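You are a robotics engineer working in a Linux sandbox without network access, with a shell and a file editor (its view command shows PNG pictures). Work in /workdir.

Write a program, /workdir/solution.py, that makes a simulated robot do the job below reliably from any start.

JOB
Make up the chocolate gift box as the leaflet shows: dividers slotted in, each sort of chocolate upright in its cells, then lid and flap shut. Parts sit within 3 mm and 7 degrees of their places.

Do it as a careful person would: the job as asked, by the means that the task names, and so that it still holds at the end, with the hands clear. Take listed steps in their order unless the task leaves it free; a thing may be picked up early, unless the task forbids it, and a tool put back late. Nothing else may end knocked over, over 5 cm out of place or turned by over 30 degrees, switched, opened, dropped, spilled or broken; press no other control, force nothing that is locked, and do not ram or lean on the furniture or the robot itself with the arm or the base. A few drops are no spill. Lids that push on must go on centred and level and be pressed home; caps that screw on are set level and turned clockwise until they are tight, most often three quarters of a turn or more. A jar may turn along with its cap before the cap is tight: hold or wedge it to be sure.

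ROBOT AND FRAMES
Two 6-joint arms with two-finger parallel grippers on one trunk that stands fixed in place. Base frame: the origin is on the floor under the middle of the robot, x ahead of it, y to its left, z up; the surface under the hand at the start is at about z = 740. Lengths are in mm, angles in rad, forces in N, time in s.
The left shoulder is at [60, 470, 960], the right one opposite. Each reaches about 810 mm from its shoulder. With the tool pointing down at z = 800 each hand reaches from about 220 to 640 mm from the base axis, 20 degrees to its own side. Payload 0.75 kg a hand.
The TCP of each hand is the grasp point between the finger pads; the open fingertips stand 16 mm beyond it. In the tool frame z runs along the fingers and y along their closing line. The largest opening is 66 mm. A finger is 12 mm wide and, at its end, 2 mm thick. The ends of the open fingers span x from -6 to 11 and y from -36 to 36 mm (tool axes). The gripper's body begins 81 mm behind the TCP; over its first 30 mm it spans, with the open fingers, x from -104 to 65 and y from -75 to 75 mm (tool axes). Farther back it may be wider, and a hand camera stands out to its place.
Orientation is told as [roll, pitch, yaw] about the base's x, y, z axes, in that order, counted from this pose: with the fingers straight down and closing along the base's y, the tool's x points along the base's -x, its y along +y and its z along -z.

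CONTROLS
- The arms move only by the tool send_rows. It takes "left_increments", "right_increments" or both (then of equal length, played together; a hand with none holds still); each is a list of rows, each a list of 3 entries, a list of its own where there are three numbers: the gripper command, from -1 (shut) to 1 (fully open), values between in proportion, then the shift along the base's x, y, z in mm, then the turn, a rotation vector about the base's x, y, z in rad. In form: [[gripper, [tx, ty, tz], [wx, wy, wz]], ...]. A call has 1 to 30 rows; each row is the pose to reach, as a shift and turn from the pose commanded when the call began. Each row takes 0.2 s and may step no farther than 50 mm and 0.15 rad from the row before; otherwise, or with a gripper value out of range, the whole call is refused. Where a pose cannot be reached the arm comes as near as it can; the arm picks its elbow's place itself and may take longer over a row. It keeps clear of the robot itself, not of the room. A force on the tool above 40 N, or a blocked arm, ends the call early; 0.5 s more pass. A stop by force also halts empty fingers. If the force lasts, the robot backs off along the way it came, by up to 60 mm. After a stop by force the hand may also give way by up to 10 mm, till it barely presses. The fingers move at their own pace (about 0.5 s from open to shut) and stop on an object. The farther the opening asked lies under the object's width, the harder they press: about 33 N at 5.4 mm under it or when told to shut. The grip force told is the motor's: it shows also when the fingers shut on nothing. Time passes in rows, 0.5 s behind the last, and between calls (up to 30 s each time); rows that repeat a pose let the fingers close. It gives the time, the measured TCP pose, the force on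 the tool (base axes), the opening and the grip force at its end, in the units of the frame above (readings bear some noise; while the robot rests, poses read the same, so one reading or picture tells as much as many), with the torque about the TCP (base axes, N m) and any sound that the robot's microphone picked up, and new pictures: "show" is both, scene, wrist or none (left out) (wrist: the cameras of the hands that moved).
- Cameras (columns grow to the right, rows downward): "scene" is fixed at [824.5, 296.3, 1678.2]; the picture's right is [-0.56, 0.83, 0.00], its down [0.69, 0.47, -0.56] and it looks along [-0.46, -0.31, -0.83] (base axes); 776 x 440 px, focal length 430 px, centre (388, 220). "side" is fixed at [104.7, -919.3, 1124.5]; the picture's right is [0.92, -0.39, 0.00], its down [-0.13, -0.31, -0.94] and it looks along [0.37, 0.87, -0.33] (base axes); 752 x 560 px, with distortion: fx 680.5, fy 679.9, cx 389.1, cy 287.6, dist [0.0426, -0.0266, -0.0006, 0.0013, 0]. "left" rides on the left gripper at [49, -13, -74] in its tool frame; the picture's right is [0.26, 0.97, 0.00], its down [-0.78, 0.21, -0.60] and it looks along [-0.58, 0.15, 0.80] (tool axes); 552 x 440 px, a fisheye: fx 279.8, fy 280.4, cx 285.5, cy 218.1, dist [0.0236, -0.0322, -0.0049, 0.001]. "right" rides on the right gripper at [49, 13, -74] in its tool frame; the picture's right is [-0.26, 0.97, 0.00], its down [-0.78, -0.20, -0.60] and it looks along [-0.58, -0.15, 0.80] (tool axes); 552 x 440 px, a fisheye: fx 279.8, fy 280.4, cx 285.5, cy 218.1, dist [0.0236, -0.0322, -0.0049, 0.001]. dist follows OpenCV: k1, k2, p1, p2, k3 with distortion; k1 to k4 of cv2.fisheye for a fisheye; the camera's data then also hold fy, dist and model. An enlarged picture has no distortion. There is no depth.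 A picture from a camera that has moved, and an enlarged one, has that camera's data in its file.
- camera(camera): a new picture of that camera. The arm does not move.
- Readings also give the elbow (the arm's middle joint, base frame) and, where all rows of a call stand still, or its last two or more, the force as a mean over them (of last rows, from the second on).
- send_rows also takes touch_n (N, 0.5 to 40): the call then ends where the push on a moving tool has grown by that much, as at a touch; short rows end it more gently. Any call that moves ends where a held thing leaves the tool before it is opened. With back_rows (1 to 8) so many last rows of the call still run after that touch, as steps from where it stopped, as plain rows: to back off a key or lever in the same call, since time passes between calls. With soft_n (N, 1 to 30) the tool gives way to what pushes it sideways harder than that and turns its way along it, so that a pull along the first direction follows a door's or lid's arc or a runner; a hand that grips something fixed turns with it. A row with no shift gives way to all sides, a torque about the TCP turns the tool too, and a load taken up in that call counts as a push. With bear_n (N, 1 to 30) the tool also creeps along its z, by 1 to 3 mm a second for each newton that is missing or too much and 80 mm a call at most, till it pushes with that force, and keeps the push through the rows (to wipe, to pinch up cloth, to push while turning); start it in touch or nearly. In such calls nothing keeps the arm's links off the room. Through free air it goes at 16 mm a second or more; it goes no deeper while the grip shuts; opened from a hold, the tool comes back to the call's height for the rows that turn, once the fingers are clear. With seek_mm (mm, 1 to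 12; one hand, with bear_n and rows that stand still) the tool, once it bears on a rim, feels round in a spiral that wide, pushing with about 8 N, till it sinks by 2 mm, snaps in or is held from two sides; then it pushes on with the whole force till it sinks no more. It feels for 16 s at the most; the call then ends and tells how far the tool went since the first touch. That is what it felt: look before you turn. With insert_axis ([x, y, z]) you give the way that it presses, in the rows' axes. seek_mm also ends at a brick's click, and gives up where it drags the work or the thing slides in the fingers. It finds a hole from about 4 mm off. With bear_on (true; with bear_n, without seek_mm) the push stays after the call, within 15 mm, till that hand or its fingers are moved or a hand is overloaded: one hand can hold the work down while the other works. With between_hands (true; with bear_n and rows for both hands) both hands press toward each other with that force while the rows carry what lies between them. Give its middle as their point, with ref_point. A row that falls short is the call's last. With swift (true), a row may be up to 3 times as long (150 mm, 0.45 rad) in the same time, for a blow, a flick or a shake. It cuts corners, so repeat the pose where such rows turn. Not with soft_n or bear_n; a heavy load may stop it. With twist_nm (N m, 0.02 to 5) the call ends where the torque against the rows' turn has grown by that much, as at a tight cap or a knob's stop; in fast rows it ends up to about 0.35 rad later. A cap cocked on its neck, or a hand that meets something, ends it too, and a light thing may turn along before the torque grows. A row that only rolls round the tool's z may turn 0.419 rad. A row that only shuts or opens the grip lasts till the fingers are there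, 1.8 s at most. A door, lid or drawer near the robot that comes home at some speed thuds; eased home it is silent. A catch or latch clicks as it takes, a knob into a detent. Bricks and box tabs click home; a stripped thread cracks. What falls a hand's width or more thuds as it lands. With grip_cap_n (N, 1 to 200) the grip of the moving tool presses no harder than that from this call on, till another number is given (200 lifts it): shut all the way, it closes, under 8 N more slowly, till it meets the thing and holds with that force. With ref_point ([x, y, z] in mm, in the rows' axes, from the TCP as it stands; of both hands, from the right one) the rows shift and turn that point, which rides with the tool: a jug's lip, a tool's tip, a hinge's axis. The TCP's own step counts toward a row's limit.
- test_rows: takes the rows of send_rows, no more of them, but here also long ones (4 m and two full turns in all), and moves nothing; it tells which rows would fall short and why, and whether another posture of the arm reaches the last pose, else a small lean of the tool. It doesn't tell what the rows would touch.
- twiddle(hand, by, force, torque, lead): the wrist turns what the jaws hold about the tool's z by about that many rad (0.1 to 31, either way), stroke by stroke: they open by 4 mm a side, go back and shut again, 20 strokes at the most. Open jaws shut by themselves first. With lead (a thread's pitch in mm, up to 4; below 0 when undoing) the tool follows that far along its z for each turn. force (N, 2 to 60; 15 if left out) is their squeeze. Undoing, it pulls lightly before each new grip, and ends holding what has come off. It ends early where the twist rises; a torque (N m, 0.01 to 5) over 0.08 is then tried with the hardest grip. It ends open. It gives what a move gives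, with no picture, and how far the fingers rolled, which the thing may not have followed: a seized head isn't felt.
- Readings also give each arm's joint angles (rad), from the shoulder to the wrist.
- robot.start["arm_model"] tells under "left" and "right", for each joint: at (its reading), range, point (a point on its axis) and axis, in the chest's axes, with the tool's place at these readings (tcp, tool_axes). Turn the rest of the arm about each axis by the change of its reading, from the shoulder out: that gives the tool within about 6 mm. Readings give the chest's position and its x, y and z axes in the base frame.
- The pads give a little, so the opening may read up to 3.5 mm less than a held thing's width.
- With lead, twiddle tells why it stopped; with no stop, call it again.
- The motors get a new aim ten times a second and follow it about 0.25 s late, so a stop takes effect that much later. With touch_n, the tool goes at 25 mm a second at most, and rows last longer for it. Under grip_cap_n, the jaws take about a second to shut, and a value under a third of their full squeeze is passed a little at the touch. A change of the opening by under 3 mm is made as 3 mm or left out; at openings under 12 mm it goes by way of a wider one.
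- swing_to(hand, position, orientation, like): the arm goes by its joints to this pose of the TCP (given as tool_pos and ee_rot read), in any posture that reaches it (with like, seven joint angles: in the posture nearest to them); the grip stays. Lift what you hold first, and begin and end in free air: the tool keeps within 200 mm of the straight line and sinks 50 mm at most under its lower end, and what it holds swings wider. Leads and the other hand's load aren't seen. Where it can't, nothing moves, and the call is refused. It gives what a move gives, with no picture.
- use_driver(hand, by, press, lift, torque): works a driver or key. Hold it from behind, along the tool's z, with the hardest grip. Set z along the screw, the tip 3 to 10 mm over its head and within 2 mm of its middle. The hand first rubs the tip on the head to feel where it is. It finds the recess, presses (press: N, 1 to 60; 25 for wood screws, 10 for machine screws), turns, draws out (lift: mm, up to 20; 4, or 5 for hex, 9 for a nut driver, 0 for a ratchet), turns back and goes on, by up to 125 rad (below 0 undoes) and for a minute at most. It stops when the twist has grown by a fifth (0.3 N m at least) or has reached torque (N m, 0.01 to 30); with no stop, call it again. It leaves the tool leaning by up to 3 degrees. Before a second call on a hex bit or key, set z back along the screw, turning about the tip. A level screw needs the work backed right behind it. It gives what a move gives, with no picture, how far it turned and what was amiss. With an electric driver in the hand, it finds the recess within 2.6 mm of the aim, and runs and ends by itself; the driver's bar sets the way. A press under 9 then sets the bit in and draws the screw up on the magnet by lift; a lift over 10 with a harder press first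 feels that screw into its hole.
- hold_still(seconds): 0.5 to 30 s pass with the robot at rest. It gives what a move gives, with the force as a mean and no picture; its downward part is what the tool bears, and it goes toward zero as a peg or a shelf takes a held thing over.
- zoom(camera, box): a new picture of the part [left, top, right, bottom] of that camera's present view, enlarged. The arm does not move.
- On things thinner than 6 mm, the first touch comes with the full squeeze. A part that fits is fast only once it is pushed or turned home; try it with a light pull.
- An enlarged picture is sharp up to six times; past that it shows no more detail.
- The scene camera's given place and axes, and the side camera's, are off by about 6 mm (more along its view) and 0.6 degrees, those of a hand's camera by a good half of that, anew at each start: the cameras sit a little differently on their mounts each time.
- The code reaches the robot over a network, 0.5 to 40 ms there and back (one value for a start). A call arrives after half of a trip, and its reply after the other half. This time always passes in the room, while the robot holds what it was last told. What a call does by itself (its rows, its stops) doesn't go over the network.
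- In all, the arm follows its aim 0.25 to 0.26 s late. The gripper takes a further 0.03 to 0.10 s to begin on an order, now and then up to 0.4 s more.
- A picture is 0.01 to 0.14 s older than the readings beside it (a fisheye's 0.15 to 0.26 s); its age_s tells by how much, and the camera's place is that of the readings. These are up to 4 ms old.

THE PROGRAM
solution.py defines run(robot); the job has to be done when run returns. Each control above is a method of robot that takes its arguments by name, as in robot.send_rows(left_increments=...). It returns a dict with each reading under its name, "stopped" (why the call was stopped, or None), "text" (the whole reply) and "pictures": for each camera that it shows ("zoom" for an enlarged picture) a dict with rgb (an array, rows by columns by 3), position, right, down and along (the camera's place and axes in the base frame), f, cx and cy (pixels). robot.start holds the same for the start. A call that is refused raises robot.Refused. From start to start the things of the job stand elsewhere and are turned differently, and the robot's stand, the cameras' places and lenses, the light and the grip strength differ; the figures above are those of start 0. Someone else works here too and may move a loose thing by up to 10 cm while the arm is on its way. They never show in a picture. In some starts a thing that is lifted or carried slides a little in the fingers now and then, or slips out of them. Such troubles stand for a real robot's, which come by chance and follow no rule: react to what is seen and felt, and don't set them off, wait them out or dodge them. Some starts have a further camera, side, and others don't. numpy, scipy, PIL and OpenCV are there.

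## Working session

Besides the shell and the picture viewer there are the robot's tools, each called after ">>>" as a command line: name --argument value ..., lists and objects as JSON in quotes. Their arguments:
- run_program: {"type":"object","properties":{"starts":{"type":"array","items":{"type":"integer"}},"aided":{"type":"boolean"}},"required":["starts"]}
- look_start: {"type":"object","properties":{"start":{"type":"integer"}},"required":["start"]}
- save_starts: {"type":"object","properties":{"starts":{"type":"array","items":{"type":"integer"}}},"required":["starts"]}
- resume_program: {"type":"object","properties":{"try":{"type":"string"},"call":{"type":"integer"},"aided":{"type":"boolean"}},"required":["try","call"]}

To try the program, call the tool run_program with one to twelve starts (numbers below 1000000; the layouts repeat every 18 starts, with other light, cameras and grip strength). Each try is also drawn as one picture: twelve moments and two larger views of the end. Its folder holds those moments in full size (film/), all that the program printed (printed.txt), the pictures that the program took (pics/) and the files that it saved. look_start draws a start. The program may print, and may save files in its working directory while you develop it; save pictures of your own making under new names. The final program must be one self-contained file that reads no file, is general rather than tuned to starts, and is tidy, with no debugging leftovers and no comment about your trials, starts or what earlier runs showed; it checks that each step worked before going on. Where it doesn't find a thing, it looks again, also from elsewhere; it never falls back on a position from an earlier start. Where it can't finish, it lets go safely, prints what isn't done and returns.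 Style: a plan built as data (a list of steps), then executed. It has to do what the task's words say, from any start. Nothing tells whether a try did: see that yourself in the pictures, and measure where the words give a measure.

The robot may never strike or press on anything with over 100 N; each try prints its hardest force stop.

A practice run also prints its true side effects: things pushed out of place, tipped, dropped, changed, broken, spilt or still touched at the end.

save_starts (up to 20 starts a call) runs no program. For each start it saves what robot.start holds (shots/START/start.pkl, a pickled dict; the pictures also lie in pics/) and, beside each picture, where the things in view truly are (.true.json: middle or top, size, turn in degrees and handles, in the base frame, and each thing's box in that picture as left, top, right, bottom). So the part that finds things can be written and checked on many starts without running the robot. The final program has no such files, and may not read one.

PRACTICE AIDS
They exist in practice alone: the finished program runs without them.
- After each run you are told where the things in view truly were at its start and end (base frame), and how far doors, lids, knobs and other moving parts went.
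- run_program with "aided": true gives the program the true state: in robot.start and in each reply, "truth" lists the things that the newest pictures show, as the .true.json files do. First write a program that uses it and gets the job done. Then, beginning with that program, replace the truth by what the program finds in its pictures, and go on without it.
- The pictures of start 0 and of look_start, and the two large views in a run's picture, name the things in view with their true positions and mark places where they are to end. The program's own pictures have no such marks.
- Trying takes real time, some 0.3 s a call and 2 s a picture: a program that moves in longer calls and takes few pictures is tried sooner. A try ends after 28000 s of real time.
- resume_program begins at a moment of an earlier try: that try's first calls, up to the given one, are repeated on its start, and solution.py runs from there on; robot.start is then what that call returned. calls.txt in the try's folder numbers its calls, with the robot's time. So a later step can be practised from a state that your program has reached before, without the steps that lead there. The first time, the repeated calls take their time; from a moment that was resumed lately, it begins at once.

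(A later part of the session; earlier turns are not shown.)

```bash
cd /workdir && ls && wc -l src/*.py && cat src/e_choc.py
```

```text
__pycache__
dev.py
e1.py
e10.py
e11.py
e12.py
e13.py
e14.py
e15.py
e2.py
e3.py
e4.py
e5.py
e6.py
e7.py
e8.py
e9.py
ed.py
fin.sh
kin0.pkl
lib0.py
m
mk.sh
mock.py
mont.py
off.py
pics
r.py
res.py
runs
sh.py
shots
solution.py
src
start0
t1.py
t10.py
t11.py
t12.py
t13.py
t14.py
t15.py
t16.py
t17.py
t18.py
t19.py
t2.py
t20.py
t21.py
t22.py
t23.py
t24.py
t25.py
t26.py
t27.py
t28.py
t29.py
t3.py
t30.py
t31.py
t32.py
t33.py
t34.py
t35.py
t36.py
t37.py
t38.py
t4.py
t5.py
t6.py
t7.py
t8.py
t9.py
v
vis0.py
    96 src/a_base.py
   164 src/b_arm.py
   167 src/c_view.py
   157 src/d_solids.py
   185 src/e_choc.py
   115 src/f_hand.py
    99 src/g_bench.py
   231 src/h_worker.py
   114 src/i_survey.py
   107 src/j_box.py
   144 src/k_div.py
   319 src/l_pack.py
   117 src/m_lid.py
    89 src/n_stock.py
    48 src/z_run.py
  2152 total


# ------------------------------------------------------------------ chocolates

HEIGHT = {"foil": 27.0, "star": 25.0, "nut": 24.0}
RADIUS, CUP_TOP = 13.5, 10.7
CIRCLE = np.stack([np.cos(np.arange(24) * np.pi / 12), np.sin(np.arange(24) * np.pi / 12)], 1)


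def lathed(*profile):
    return np.array([[*(radius * way), z] for radius, z in profile for way in CIRCLE])


# Each sort as convex pieces from the bottom up: (colour, corners).
CUP = ("cocoa", lathed((13.25, 0), (14.8, CUP_TOP)))
SHOULDERS = {"foil": (11.05, 25.15), "star": (11.95, 24.65), "nut": (RADIUS, 21.65)}     # the rims of the top faces
PIECES = {"foil": [CUP, ("red", lathed((RADIUS, CUP_TOP), (RADIUS, 19.9), SHOULDERS["foil"], (1, 26.9)))],
          "star": [CUP, ("cream", lathed((RADIUS, CUP_TOP), (RADIUS, 22.6), SHOULDERS["star"])),
                   ("star", lathed((4.5, 25.5)))],
          "nut": [CUP, ("cocoa", lathed((RADIUS, CUP_TOP), SHOULDERS["nut"], (3, 23.5))),
                  ("orange", lathed((3.9, 23.8), (2.9, 26), (1, 27)))]}
SOLE = lathed((10.5, 0))
POSTURES = ([np.eye(3), about(0, np.pi)]
            + [about(2, yaw) @ about(1, np.pi / 2) for yaw in np.radians(np.arange(0, 360, 22.5))])


@dataclass(eq=False)
class Chocolate:
    """The pose has its origin under the cup and z toward the top."""
    sort: str
    pose: np.ndarray

    @property
    def middle(self):
        return carry(self.pose, [0, 0, HEIGHT[self.sort] / 2])

    @property
    def axis(self):
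        return self.pose[:3, 2]


def resting(sort, posture, place):
    """The pose of a chocolate that rests in this posture with its middle over a point of its support."""
    half = HEIGHT[sort] / 2
    return frame(posture, place + UP * (half if abs(posture[2, 2]) > 0.7 else RADIUS) - half * posture[:, 2])


def chocolate_hull(sort, margin=0.5):
    return lathed((RADIUS + margin, -margin), (RADIUS + margin, HEIGHT[sort] + margin))


def layers(sort, pose):
    """A chocolate's pieces from the back to the front, for a pose in the camera's frame."""
    height = inv(pose)[2, 3]
    cup, body, *garnish = PIECES[sort]
    if height > CUP_TOP + 8:
        return [cup, body] + garnish * int(height > 45 or sort == "nut")
    return garnish * (sort == "nut") + [body, cup] + [(sort + " sole", SOLE)] * int(height < -8)


def colour_evidence(view):
    """For each colour of a chocolate, how much each pixel speaks for it rather than for the background."""
    red, dark = ramp(view.ruddy, 0.85, 1.15), ramp(view.light, 0.62, 0.48)
    cocoa = ramp(view.ruddy + 0.1 * dark, 0.32, 0.46) * (1 - red)
    bright = ramp(view.light, 0.42, 0.55) * (1 - cocoa) * (1 - red)
    cream = bright * ramp(view.yellow + 0.4 * ramp(view.light, 0.85, 1.05) ** 2, 0.13, 0.25) * ramp(view.yellow, 0.8, 0.55)
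    orange = ramp(view.light, 0.38, 0.48) * ramp(view.yellow, 0.45, 0.62) * ramp(view.ruddy, 0.55, 0.42)
    maps = {"cocoa": 1.8 * cocoa + 0.8 * red - 0.8 - 1.5 * orange, "red": 2.2 * red + 0.8 * cocoa - 1 - 1.5 * orange,
            "cream": 0.9 * cream - 0.3 - 0.6 * np.maximum(cocoa, red), "orange": 5 * orange - 1, "star": 3 * cocoa - 0.5,
            "foil sole": 1.5 * np.maximum(cocoa, red) - 0.6, "star sole": np.maximum(cream, 1.3 * cocoa) - 0.4,
            "around": -np.maximum(cocoa, red)}
    maps["nut sole"] = maps["cocoa"]
    return {colour: (image * (view.hidden == 0)).astype(np.float32) for colour, image in maps.items()}


def painted(view, sort, pose, size, to_patch):
    """Masks of the colours that a chocolate shows in a patch of the picture."""
    labels, pieces = np.zeros((size, size), np.uint8), layers(sort, pose)
    for number, (_, corners) in enumerate(pieces, 1):
        pixels = 16 * to_patch(view.pixel(carry(pose, corners)))
        cv2.fillConvexPoly(labels, cv2.convexHull(pixels.astype(np.int32)), number, shift=4)
    inside = (labels > 0).astype(np.float32)
    around = cv2.dilate(inside, np.ones((9, 9))) - cv2.dilate(inside, np.ones((3, 3)))
    return [("around", around)] + [(colour, inside * (labels == number)) for number, (colour, _) in enumerate(pieces, 1)]


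def match_chocolate(view, evidence, guesses, within):
    """Slides each guess over the picture; returns (score, chocolate) pairs, the best first. A fair score is 0.5."""
    seen = carry(inv(view.pose), guesses[0].middle)
    way = unit(seen)
    across = unit(np.cross([0, 1, 0], way))
    axes = np.stack([across, np.cross(way, across)])
    pixel = view.pixel(seen)
    stretch = (view.pixel(seen + axes) - pixel)                     # pixels for each mm across the view
    steps = np.arange(-24 - within, 24.5 + within)
    grid = pixel + np.stack(np.meshgrid(steps, steps), -1) @ stretch
    patches = {colour: sample(image, grid) * view.clear(grid) for colour, image in evidence.items()}
    to_patch = lambda pixels: (pixels - pixel) @ inv(stretch) + 24
    matches = []
    for guess in guesses:
        masks = painted(view, guess.sort, inv(view.pose) @ guess.pose, 49, to_patch)
        scores = sum(cv2.matchTemplate(patches[colour], mask, cv2.TM_CCORR) for colour, mask in masks) / 600
        shift = (np.array(np.unravel_index(scores.argmax(), scores.shape))[::-1] - within) @ axes @ view.pose[:3, :3].T
        sight = guess.middle + shift - view.pose[:3, 3]
        level = shift - sight * shift[2] / min(sight[2], -0.3 * norm(sight))
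        matches.append((scores.max(), Chocolate(guess.sort, shifted(guess.pose, level))))
    return sorted(matches, key=lambda match: -match[0])


def inside_by(hull, pixels):
    return np.array([cv2.pointPolygonTest(hull, tuple(pixel), True) for pixel in pixels])


def chocolate_edges(view, sort, pose, reach, above=-1.0):
    """The outlines of a chocolate's pieces, where a picture shows them; from far off they are told by their colours."""
    spacing = max(1.5, 0.8 * view.focal / pose[2, 3])
    fine = reach <= 1.3 * spacing + 2
    pieces = [piece for piece in layers(sort, pose) if piece[0] in view.outlines]
    hulls = [cv2.convexHull(view.pixel(carry(pose, corners)).astype(np.float32)) for _, corners in pieces]
    found = []
    for k, (colour, corners) in enumerate(pieces):
        points, pixels, normals = outline(view, pose, corners, spacing)
        over = [inside_by(hull, pixels) > -1 for hull in hulls]
        shown = view.clear(pixels) & ~np.any(over[k + 1:], 0) & (points[:, 2] > above)
        kinds = [(view.outlines[colour], shown)]
        if colour == "cocoa" and k:
            inner = shown & np.any(over[:k], 0)
            kinds = [(view.outlines[colour], shown & ~inner)] + [(view.colour, inner)] * (sort != "nut")
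        found += [find_edges(view, view.colour if fine else image, points[where], pixels[where], normals[where], reach, 0.06)
                  for image, where in kinds]
    expected = sum(edges.expected for edges in found)
    if fine and inv(pose)[2, 3] > 50:
        points, pixels, normals = outline(view, pose, lathed(SHOULDERS[sort]), spacing)
        inner = view.clear(pixels) & (inside_by(hulls[1], pixels) > reach + 1)
        found.append(find_edges(view, view.colour, points[inner], pixels[inner], normals[inner], reach, 0.035))
        expected += len(found[-1].points)
    return Edges(view, *(np.vstack([getattr(edges, name) for edges in found])
                         for name in ("points", "pixels", "normals")), expected)


def fit_chocolate(view, guess, spread, axes=np.eye(3), above=-1.0):
    """Fits a chocolate's outlines. Spread: how far it may be off along and about the axes."""
    def moved(x):
        return frame(turn(axes @ x[3:]), guess.middle + axes @ x[:3]) @ shifted(guess.pose, -guess.middle)

    scale = view.focal / norm(guess.middle - view.pose[:3, 3])
    x, _, found = fit(lambda x: [inv(view.pose) @ moved(x)],
                      lambda poses, reach: [chocolate_edges(view, guess.sort, poses[0], reach, above)],
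                      spread, narrowing(max(2.5 * scale, 4)))
    return Chocolate(guess.sort, moved(x)), share_agreeing(found, [inv(view.pose) @ moved(x)])


def rest_guesses(places):
    return [Chocolate(sort, resting(sort, posture, place)) for place in places for sort in HEIGHT for posture in POSTURES]


def identify(view, places, within):
    """The chocolate that a close picture shows near one of these points of support, or None."""
    evidence = colour_evidence(view)
    matches = match_chocolate(view, evidence, rest_guesses(places), within)
    rivals = []
    for score, each in matches:
        if score > max(0.15, matches[0][0] - 0.45) and len(rivals) < 7 and not any(
                each.sort == rival.sort and each.axis @ rival.axis > 0.6 for rival in rivals):
            rivals.append(each)
    best, most = None, 1.9
    for each in rivals:
        each, share = fit_chocolate(view, each, [5, 5, 8, 0.06, 0.06, 0.3 if abs(each.axis[2]) < 0.7 else 0.01])
        merit = match_chocolate(view, evidence, [each], 1)[0][0] + 2.5 * share
        if share > 0.45 and merit > most:
            best, most = each, merit
    return best


def chocolate_marks(view, evidence):
    """Points of the table near which a picture shows chocolate colours, or a blot of any colour."""
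    x, y = np.meshgrid(np.arange(180, 740, 3.0), np.arange(-600, 600, 3.0))
    points = np.stack([x, y, np.full_like(x, TABLE + 20)], -1)
    pixels, depth = view.spot(points), carry(inv(view.pose), points)[..., 2]
    brown = sample(np.maximum(evidence["cocoa"], evidence["red"]), pixels) > 0.4
    colours = sample(view.rgb, pixels).astype(np.uint8)
    blot = norm(colours - cv2.medianBlur(colours, 21).astype(float), axis=-1) > 30
    seen = view.clear(pixels) & (depth > 50) & (view.focal > 0.45 * depth) & (x > 200)
    strength = cv2.GaussianBlur((brown + 0.09 * blot) * seen, (0, 0), 2.3)
    return points[(strength > 0.06) & (strength >= ndimage.maximum_filter(strength, 7))]
```

```bash
cd /workdir && cat src/a_base.py src/b_arm.py src/c_view.py
```

```text
"""Makes up the chocolate gift box: dividers, chocolates, lid and flap.

The arms are soft and their readings are some millimetres and degrees off, so every
fine move is steered by fitting models of the parts to the hand cameras' pictures.
Lengths are in mm, angles in rad, and poses are 4 x 4 matrices.
"""
from copy import copy
from dataclasses import dataclass, field
from functools import cached_property, lru_cache
from itertools import product

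import cv2
import numpy as np
from numpy.linalg import inv, norm
from scipy import ndimage
from scipy.optimize import least_squares
from scipy.spatial.transform import Rotation

TABLE = 740.0
UP = np.array([0.0, 0.0, 1.0])


class Trouble(Exception):
    """A step did not work out; the message says what was seen."""


# ------------------------------------------------------------------ geometry

def turn(vector):
    return cv2.Rodrigues(np.asarray(vector, float))[0]


def turn_of(matrix):
    return Rotation.from_matrix(matrix).as_rotvec()


def frame(rotation=np.eye(3), origin=(0, 0, 0)):
    pose = np.zeros(rotation.shape[:-2] + (4, 4))
    pose[..., :3, :3], pose[..., :3, 3], pose[..., 3, 3] = rotation, origin, 1
    return pose


def flat(x, y, z, yaw=0.0):
    return frame(turn([0, 0, yaw]), [x, y, z])


def nudge(six):
    return frame(turn(six[3:]), six[:3])


def six_of(pose):
    return np.r_[pose[:3, 3], turn_of(pose[:3, :3])]


def shifted(pose, shift):
    return frame(pose[..., :3, :3], pose[..., :3, 3] + shift)


def carry(pose, points):
    """Points moved by a pose, or by each of a stack of poses."""
    origin = pose[:3, 3] if pose.ndim == 2 else pose[:, None, :3, 3]
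    return np.asarray(points, float) @ pose[..., :3, :3].swapaxes(-1, -2) + origin


def unit(vector):
    vector = np.asarray(vector, float)
    return vector / np.maximum(norm(vector, axis=-1, keepdims=True), 1e-9)


def yaw_of(pose):
    return np.arctan2(pose[1, 0], pose[0, 0])


def levelled(pose, height=TABLE):
    return flat(pose[0, 3], pose[1, 3], height, yaw_of(pose))


def wrap(angle, period=2 * np.pi):
    return (angle + period / 2) % period - period / 2


def angle_between(a, b):
    return np.arccos(np.clip(unit(a) @ unit(b), -1, 1))


def turn_onto(a, b):
    """The shortest rotation that takes direction a to direction b."""
    axis = np.cross(a, b)
    if norm(axis) < 1e-9:
        axis = np.cross(a, [0.6, 0.8, 0.0])
    return turn(unit(axis) * angle_between(a, b))


def tool_turn(yaw, pitch=0.0):
    """Fingers down, looking along yaw; a positive pitch leans the wrist toward the camera's side."""
    return turn([0, 0, yaw]) @ turn([0, -pitch, 0]) @ np.diag([-1.0, 1.0, -1.0])


# ------------------------------------------------------------------ arms

UPPER_ARM, FOREARM, HAND, ELBOW_SET = 305.9, 299.6, 199.6, 0.1974
FLANGE = np.array([[0.0, 0, 1], [0, 1, 0], [-1, 0, 0]])
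JOINT_LOW = np.array([-1.9, -1.0, 0.62, -1.9, 0.25, -2.95])
JOINT_HIGH = np.array([1.9, 1.19, 2.75, 1.9, 2.12, 2.95])
OPEN = 66.0


def about(axis, angles):
    """Rotations about the x, y or z axis."""
    matrix = np.zeros(np.shape(angles) + (3, 3))
    a, b = (axis + 1) % 3, (axis + 2) % 3
    matrix[..., axis, axis] = 1
    matrix[..., a, a] = matrix[..., b, b] = np.cos(angles)
    matrix[..., b, a], matrix[..., a, b] = np.sin(angles), -np.sin(angles)
    return matrix


def forward(shoulder, joints):
    """The tool pose for six joint angles (or for a stack of them)."""
    q = np.moveaxis(joints, -1, 0)
    upper, fore = about(2, q[0]) @ about(1, q[1] + ELBOW_SET), about(2, q[0]) @ about(1, q[1] + q[2] - np.pi / 2)
    rotation = fore @ about(0, q[3]) @ about(1, q[4]) @ about(0, q[5]) @ FLANGE
    return frame(rotation, shoulder + UPPER_ARM * upper[..., 2] + FOREARM * fore[..., 0] + HAND * rotation[..., 2])


def inverse(shoulder, pose):
    """Joint angles for a tool pose (or a stack of poses), elbow up."""
    w = pose[..., :3, 3] - HAND * pose[..., :3, 2] - shoulder
    waist, level, far = np.arctan2(w[..., 1], w[..., 0]), norm(w[..., :2], axis=-1), norm(w, axis=-1)
    upper = np.arctan2(level, w[..., 2]) - np.arccos(
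        np.clip((UPPER_ARM ** 2 + far ** 2 - FOREARM ** 2) / (2 * UPPER_ARM * far), -1, 1))
    bend = np.arccos(np.clip((far ** 2 - UPPER_ARM ** 2 - FOREARM ** 2) / (2 * UPPER_ARM * FOREARM), -1, 1))
    fore = about(2, waist) @ about(1, upper + bend - np.pi / 2)
    m = fore.swapaxes(-1, -2) @ pose[..., :3, :3] @ FLANGE.T
    return np.stack([waist, upper - ELBOW_SET, bend + ELBOW_SET, np.arctan2(m[..., 1, 0], -m[..., 2, 0]),
                     np.arccos(np.clip(m[..., 0, 0], -1, 1)), np.arctan2(m[..., 0, 1], m[..., 0, 2])], -1)


def subdivide(start, goal, step=49.0, angle=0.148):
    """Poses along the straight way from start to goal, in steps that a row allows."""
    shift, swing = goal[:3, 3] - start[:3, 3], turn_of(goal[:3, :3] @ start[:3, :3].T)
    count = int(np.ceil(max(norm(shift) / step, norm(swing) / angle, 1e-3)))
    return [frame(turn(swing * k / count) @ start[:3, :3], start[:3, 3] + shift * k / count)
            for k in range(1, count + 1)]


class Arm:
    """One arm. Poses are best estimates of the true ones; joint friction is made up for."""

    def __init__(self, robot, name):
        self.robot, self.name = robot, name
        self.side = 1 if name == "left" else -1
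        self.shoulder = np.add(robot.start["arm_model"][name]["point"][1], robot.start["chest position"])
        self.bias = np.zeros(6)                                 # true joints less read joints
        self.sag = np.array([0, 18, 11, 0, 0, 0]) * 1e-3        # read less commanded, mid-friction
        self.band = np.array([5, 13, 6, 2, 2, 4]) * 1e-3        # half the friction band
        self.last_way = np.zeros(6)
        self.opening, self.cap, self.clicked = OPEN, 200, False
        self.note(robot.start)
        self.command, self.adrift = self.read, True             # adrift: the command is only guessed

    def note(self, reply):
        rotation = Rotation.from_euler("xyz", reply[self.name + "_ee_rot"]).as_matrix() @ tool_turn(0)
        self.read = frame(rotation, reply[self.name + "_tool_pos"])
        self.joints = inverse(self.shoulder, self.read)
        self.width = reply[self.name + "_width"]
        self.clicked |= "click" in reply.get("text", "")
        self.reply = reply

    @property
    def pose(self):
        return self.pose_at(self.joints)

    def pose_at(self, joints):
        return forward(self.shoulder, joints + self.bias)

    def joints_for(self, pose):
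        return inverse(self.shoulder, pose) - self.bias

    def slack(self, pose):
        """How far the joints stay from their limits; below zero the pose is out of reach."""
        q = self.joints_for(pose)
        return np.minimum(q - JOINT_LOW, JOINT_HIGH - q).min(-1)

    def play(self, commands, **options):
        """Sends commanded poses as rows."""
        grip = float(np.clip(2 * self.opening / OPEN - 1, -1, 1))
        while commands:
            rows = []
            for pose in commands[:30]:
                swing = turn_of(pose[:3, :3] @ self.command[:3, :3].T)
                if rows and (norm(swing) > 2.6 or norm(swing - rows[-1][2]) > 0.1495):
                    break
                rows.append([grip, (pose[:3, 3] - self.command[:3, 3]).tolist(), swing.tolist()])
            self.note(self.robot.send_rows(**{self.name + "_increments": rows}, **options))
            if self.reply["stopped"] or "out of reach" in self.reply["text"]:
                self.command, self.adrift = forward(self.shoulder, self.joints - self.sag), True
                self.last_way[:] = 0
                raise Trouble(f"the {self.name} arm stopped: {self.reply['stopped'] or 'out of reach'}")
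            self.command, commands = commands[len(rows) - 1], commands[len(rows):]

    def anchor(self):
        """In free air, sets the robot's own command to a known pose."""
        pose = forward(self.shoulder, self.joints - self.sag)
        angles = Rotation.from_matrix(pose[:3, :3] @ tool_turn(0)).as_euler("xyz")
        self.note(self.robot.swing_to(hand=self.name, position=pose[:3, 3].tolist(), orientation=angles.tolist(),
                                      like=list(self.reply[self.name + "_joint angles"])))
        self.command, self.adrift = pose, False

    def follow(self, path, learn=True, still=6e-4):
        """Runs through joint positions, each joint leading by its friction."""
        began, before = self.joints, self.joints
        commands = [self.command]
        way = np.zeros(6)
        for index, q in enumerate(path):
            way = np.where(abs(q - before) > still, np.sign(q - before), way)
            goals = [q - self.sag + way * self.band]
            if index == 0 and len(path) > 1:
                goals.insert(0, before - self.sag + 0.8 * way * self.band)
            for goal in goals:
                commands += subdivide(commands[-1], forward(self.shoulder, goal))
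            before = q
        self.play(commands[1:] + commands[-1:] * 3)         # rest, as pictures lag behind the readings
        if learn:
            missed = np.clip(self.joints - path[-1], -0.02, 0.02) * (way != 0)
            reversed_nearby = (way * self.last_way < 0) & (abs(path[-1] - began).max() < 0.1)
            wider = np.clip(self.band - 0.15 * missed * way * reversed_nearby, 0.001, 0.02) - self.band
            self.band += wider
            self.sag += np.where(abs(missed) > 0.008, 0.8, [0.6, 0.6, 0.5, 0.5, 0.25, 0.5]) * missed
        self.last_way = np.where(way != 0, way, self.last_way)

    def move(self, *goals, step=12.0, learn=True):
        """Goes along straight ways through the goals."""
        poses = [self.pose]
        for goal in goals:
            poses += subdivide(poses[-1], goal, step, step / 200)
        path = self.joints_for(np.array(poses[1:]))
        if (path < JOINT_LOW - 0.09).any() or (path > JOINT_HIGH + [0, 0.03, 0, 0, 0.07, 0.09]).any():
            raise Trouble(f"the {self.name} arm can't reach there")
        self.follow(path, learn)

    def error(self, goal):
        """How far the hand is from a pose: across the fingers, along them, and in angle."""
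        six = six_of(inv(goal) @ self.pose)
        return np.array([norm(six[:2] + 20 * six[4:2:-1] * [1, -1]), abs(six[2]), norm(six[3:])])

    def settle(self, goal, across=1.0, along=1.5, angle=0.03, tries=4):
        """Moves, then corrects until the readings agree with the goal."""
        for _ in range(tries):
            if (self.error(goal) < [across, along, angle]).all():
                break
            self.move(goal)

    def grip(self, opening, cap=None, rows=3):
        self.opening = opening
        options = {}
        if cap is not None and cap != self.cap:
            self.cap, options = cap, {"grip_cap_n": cap}
        rest = forward(self.shoulder, self.joints - self.sag)
        self.play(subdivide(self.command, rest) + [rest] * (rows - 1), **options)


# ------------------------------------------------------------------ pictures and edge fitting

FINE_REACH = 3.5


class View:
    """An enlarged picture, with the best estimate of the camera's pose."""

    def __init__(self, picture, pose, tint):
        self.rgb = cv2.GaussianBlur(picture["rgb"].astype(np.float32), (0, 0), 0.7)
        self.focal, self.centre = picture["f"], np.array([picture["cx"], picture["cy"]])
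        self.size = np.array(self.rgb.shape[1::-1])
        self.pose = pose
        self.hidden = np.zeros(self.rgb.shape[:2], np.float32)
        red, green, blue = np.moveaxis(self.rgb, -1, 0)
        self.tone = (blue - red) / (blue + red + 12)            # blue high, gold low
        self.gilt = (blue - 0.7 * green) / 100                  # the same, but true to edges beside dark parts
        self.colour = self.rgb / 128
        self.light = np.sqrt(self.rgb.mean(-1) / 255)
        logs = np.log(self.rgb + 4)
        self.chroma = logs[..., ::2] - logs[..., 1:2] - np.float32(tint)    # red and blue over green; table: zero
        self.yellow = -self.chroma[..., 1]
        self.ruddy = self.chroma[..., 0] - 0.15 * self.yellow

    @cached_property
    def outlines(self):
        """For each colour of a chocolate, an image that rises or changes at its outline."""
        return {"cocoa": ramp(self.ruddy, 0.6, 0.15), "red": ramp(self.ruddy, 1.3, 0.5),
                "cream": np.dstack([self.light, self.chroma]), "orange": 2 * ramp(self.light, 0.8, 0.3)}

    def pixel(self, seen):
        """Pixels of points given in the camera's frame."""
        return seen[..., :2] / np.maximum(seen[..., 2:], 3.0) * self.focal + self.centre

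    def spot(self, points):
        return self.pixel(carry(inv(self.pose), points))

    def ray(self, pixels):
        return np.concatenate([(pixels - self.centre) / self.focal, np.ones_like(pixels[..., :1])], -1)

    def ground(self, pixels, height):
        """Where the pixels' rays meet a level plane."""
        rays = self.ray(np.asarray(pixels, float)) @ self.pose[:3, :3].T
        return self.pose[:3, 3] + rays * (height - self.pose[2, 3]) / np.minimum(rays[..., 2:], -1e-3)

    def plan(self, height):
        """Where each pixel's ray meets a level plane."""
        return self.ground(np.stack(np.meshgrid(*map(np.arange, self.size)), -1), height)

    def clear(self, pixels):
        inside = ((pixels > 3) & (pixels < self.size - 4)).all(-1)
        return inside & (sample(self.hidden, pixels) < 0.1)

    def hide(self, seen):
        """Marks the outline of these points, in the camera's frame, as covered."""
        if (seen[:, 2] > 3).any():
            outline = np.clip(self.pixel(seen), -2e4, 2e4).astype(np.int32)
            cv2.fillConvexPoly(self.hidden, cv2.convexHull(outline), 1.0)

    def without(self, shapes):
        """The same picture with more things, given by their corners, marked as covered."""
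        view = copy(self)
        view.hidden = self.hidden.copy()
        for corners in shapes:
            view.hide(carry(inv(self.pose), corners))
        return view


def ramp(values, low, high):
    return np.clip((values - low) / (high - low), 0, 1)


def sample(image, pixels):
    if pixels.size == 0:
        return np.zeros(pixels.shape[:-1] + image.shape[2:], np.float32)
    grid = pixels.reshape(len(pixels), -1, 2).astype(np.float32)
    values = cv2.remap(image, grid, None, cv2.INTER_LINEAR, borderMode=cv2.BORDER_REPLICATE)
    return values.reshape(pixels.shape[:-1] + image.shape[2:])


def steepest(profiles, offsets, reach):
    """Where each profile rises most (or changes most, if in colour), favouring the middle, and by how much."""
    rise, offsets = profiles[:, 4:] - profiles[:, :-4], offsets[2:-2]
    if rise.ndim == 3:
        rise = np.tanh(3 * norm(rise, axis=2)) / 3
    best = (rise * np.exp(-0.5 * (offsets / reach) ** 2))[:, 1:-1].argmax(1) + 1
    rows = np.arange(len(best))
    before, peak, after = rise[rows, best - 1], rise[rows, best], rise[rows, best + 1]
    fine = np.clip(0.5 * (before - after) / np.minimum(before - 2 * peak + after, -1e-6), -1, 1)
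    return offsets[best] + 0.5 * fine, peak


@dataclass
class Edges:
    """Points on a model's edges, with the places where a picture shows them."""
    view: View
    points: np.ndarray
    pixels: np.ndarray
    normals: np.ndarray
    expected: int

    def misses(self, pose):
        """In pixels, or in units of 0.6 mm where those are larger."""
        seen = carry(pose, self.points)
        grain = np.maximum(0.6 * self.view.focal / seen[:, 2].clip(15), 1)
        return ((self.view.pixel(seen) - self.pixels) * self.normals).sum(1) / grain

    def agreeing(self, pose):
        return int((abs(self.misses(pose)) < 1.2).sum())


def outline(view, pose, corners, spacing=3.0):
    """Points on the outline of a convex shape, their pixels and the outward normals there."""
    pixels = view.pixel(carry(pose, corners))
    hull = cv2.convexHull(pixels.astype(np.float32), returnPoints=False)[:, 0]
    ahead = np.roll(hull, -1)
    sides = pixels[ahead] - pixels[hull]
    run = np.r_[0, np.cumsum(norm(sides, axis=1))]
    side, share = np.divmod(np.interp(np.arange(0.5, run[-1], spacing), run, np.arange(len(run))), 1)
    side = side.astype(int)
    points = corners[hull[side]] + (corners[ahead[side]] - corners[hull[side]]) * share[:, None]
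    return points, view.pixel(carry(pose, points)), unit(sides[side, ::-1] * [1, -1])


def find_edges(view, image, points, pixels, normals, reach, least):
    """Looks along each normal for the place where the image rises."""
    offsets = np.arange(-reach - 2, reach + 2.01, 0.5)
    profiles = sample(image, pixels[:, None] + normals[:, None] * offsets[:, None])
    offset, rise = steepest(profiles, offsets, reach)
    found = rise > least
    return Edges(view, points[found], (pixels + normals * offset[:, None])[found], normals[found], len(points))


def fit(place, find, spread, reaches):
    """Fits parameters so that models lie on their edges.

    place(x) gives the models' poses in their cameras, and find(poses, reach) their edges; spread is
    how far each parameter may be off. Returns the parameters, their uncertainty and the edges.
    """
    spread = np.asarray(spread, float)
    x = np.zeros(len(spread))
    for reach in reaches:
        found = find(place(x * spread), reach)
        scale = max(0.5, reach / 8)

        def misses(x):
            return np.concatenate([edges.misses(pose) for edges, pose in zip(found, place(x * spread))]) / scale

        gaps = misses(x)
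        slopes = np.stack([(misses(x + 1e-3 * way) - gaps) / 1e-3 for way in np.eye(len(x))], 1)
        step = np.zeros(len(x))
        for stage in (3, 2, 1, 1, 1, 1):
            weights = 0.3 / (1 + ((gaps + slopes @ step) / stage) ** 2)
            certainty = slopes.T @ (slopes * weights[:, None]) + np.eye(len(x))
            step = -np.linalg.solve(certainty, slopes.T @ (gaps * weights) + x)
        x += step
    return x * spread, np.sqrt(np.diag(inv(certainty))) * spread, found


def narrowing(reach):
    """Search reaches in pixels, from wide to fine."""
    reaches = [FINE_REACH, 3.0]
    while reaches[0] < reach:
        reaches.insert(0, min(reaches[0] * 1.7, reach))
    return reaches[:1] + reaches
```

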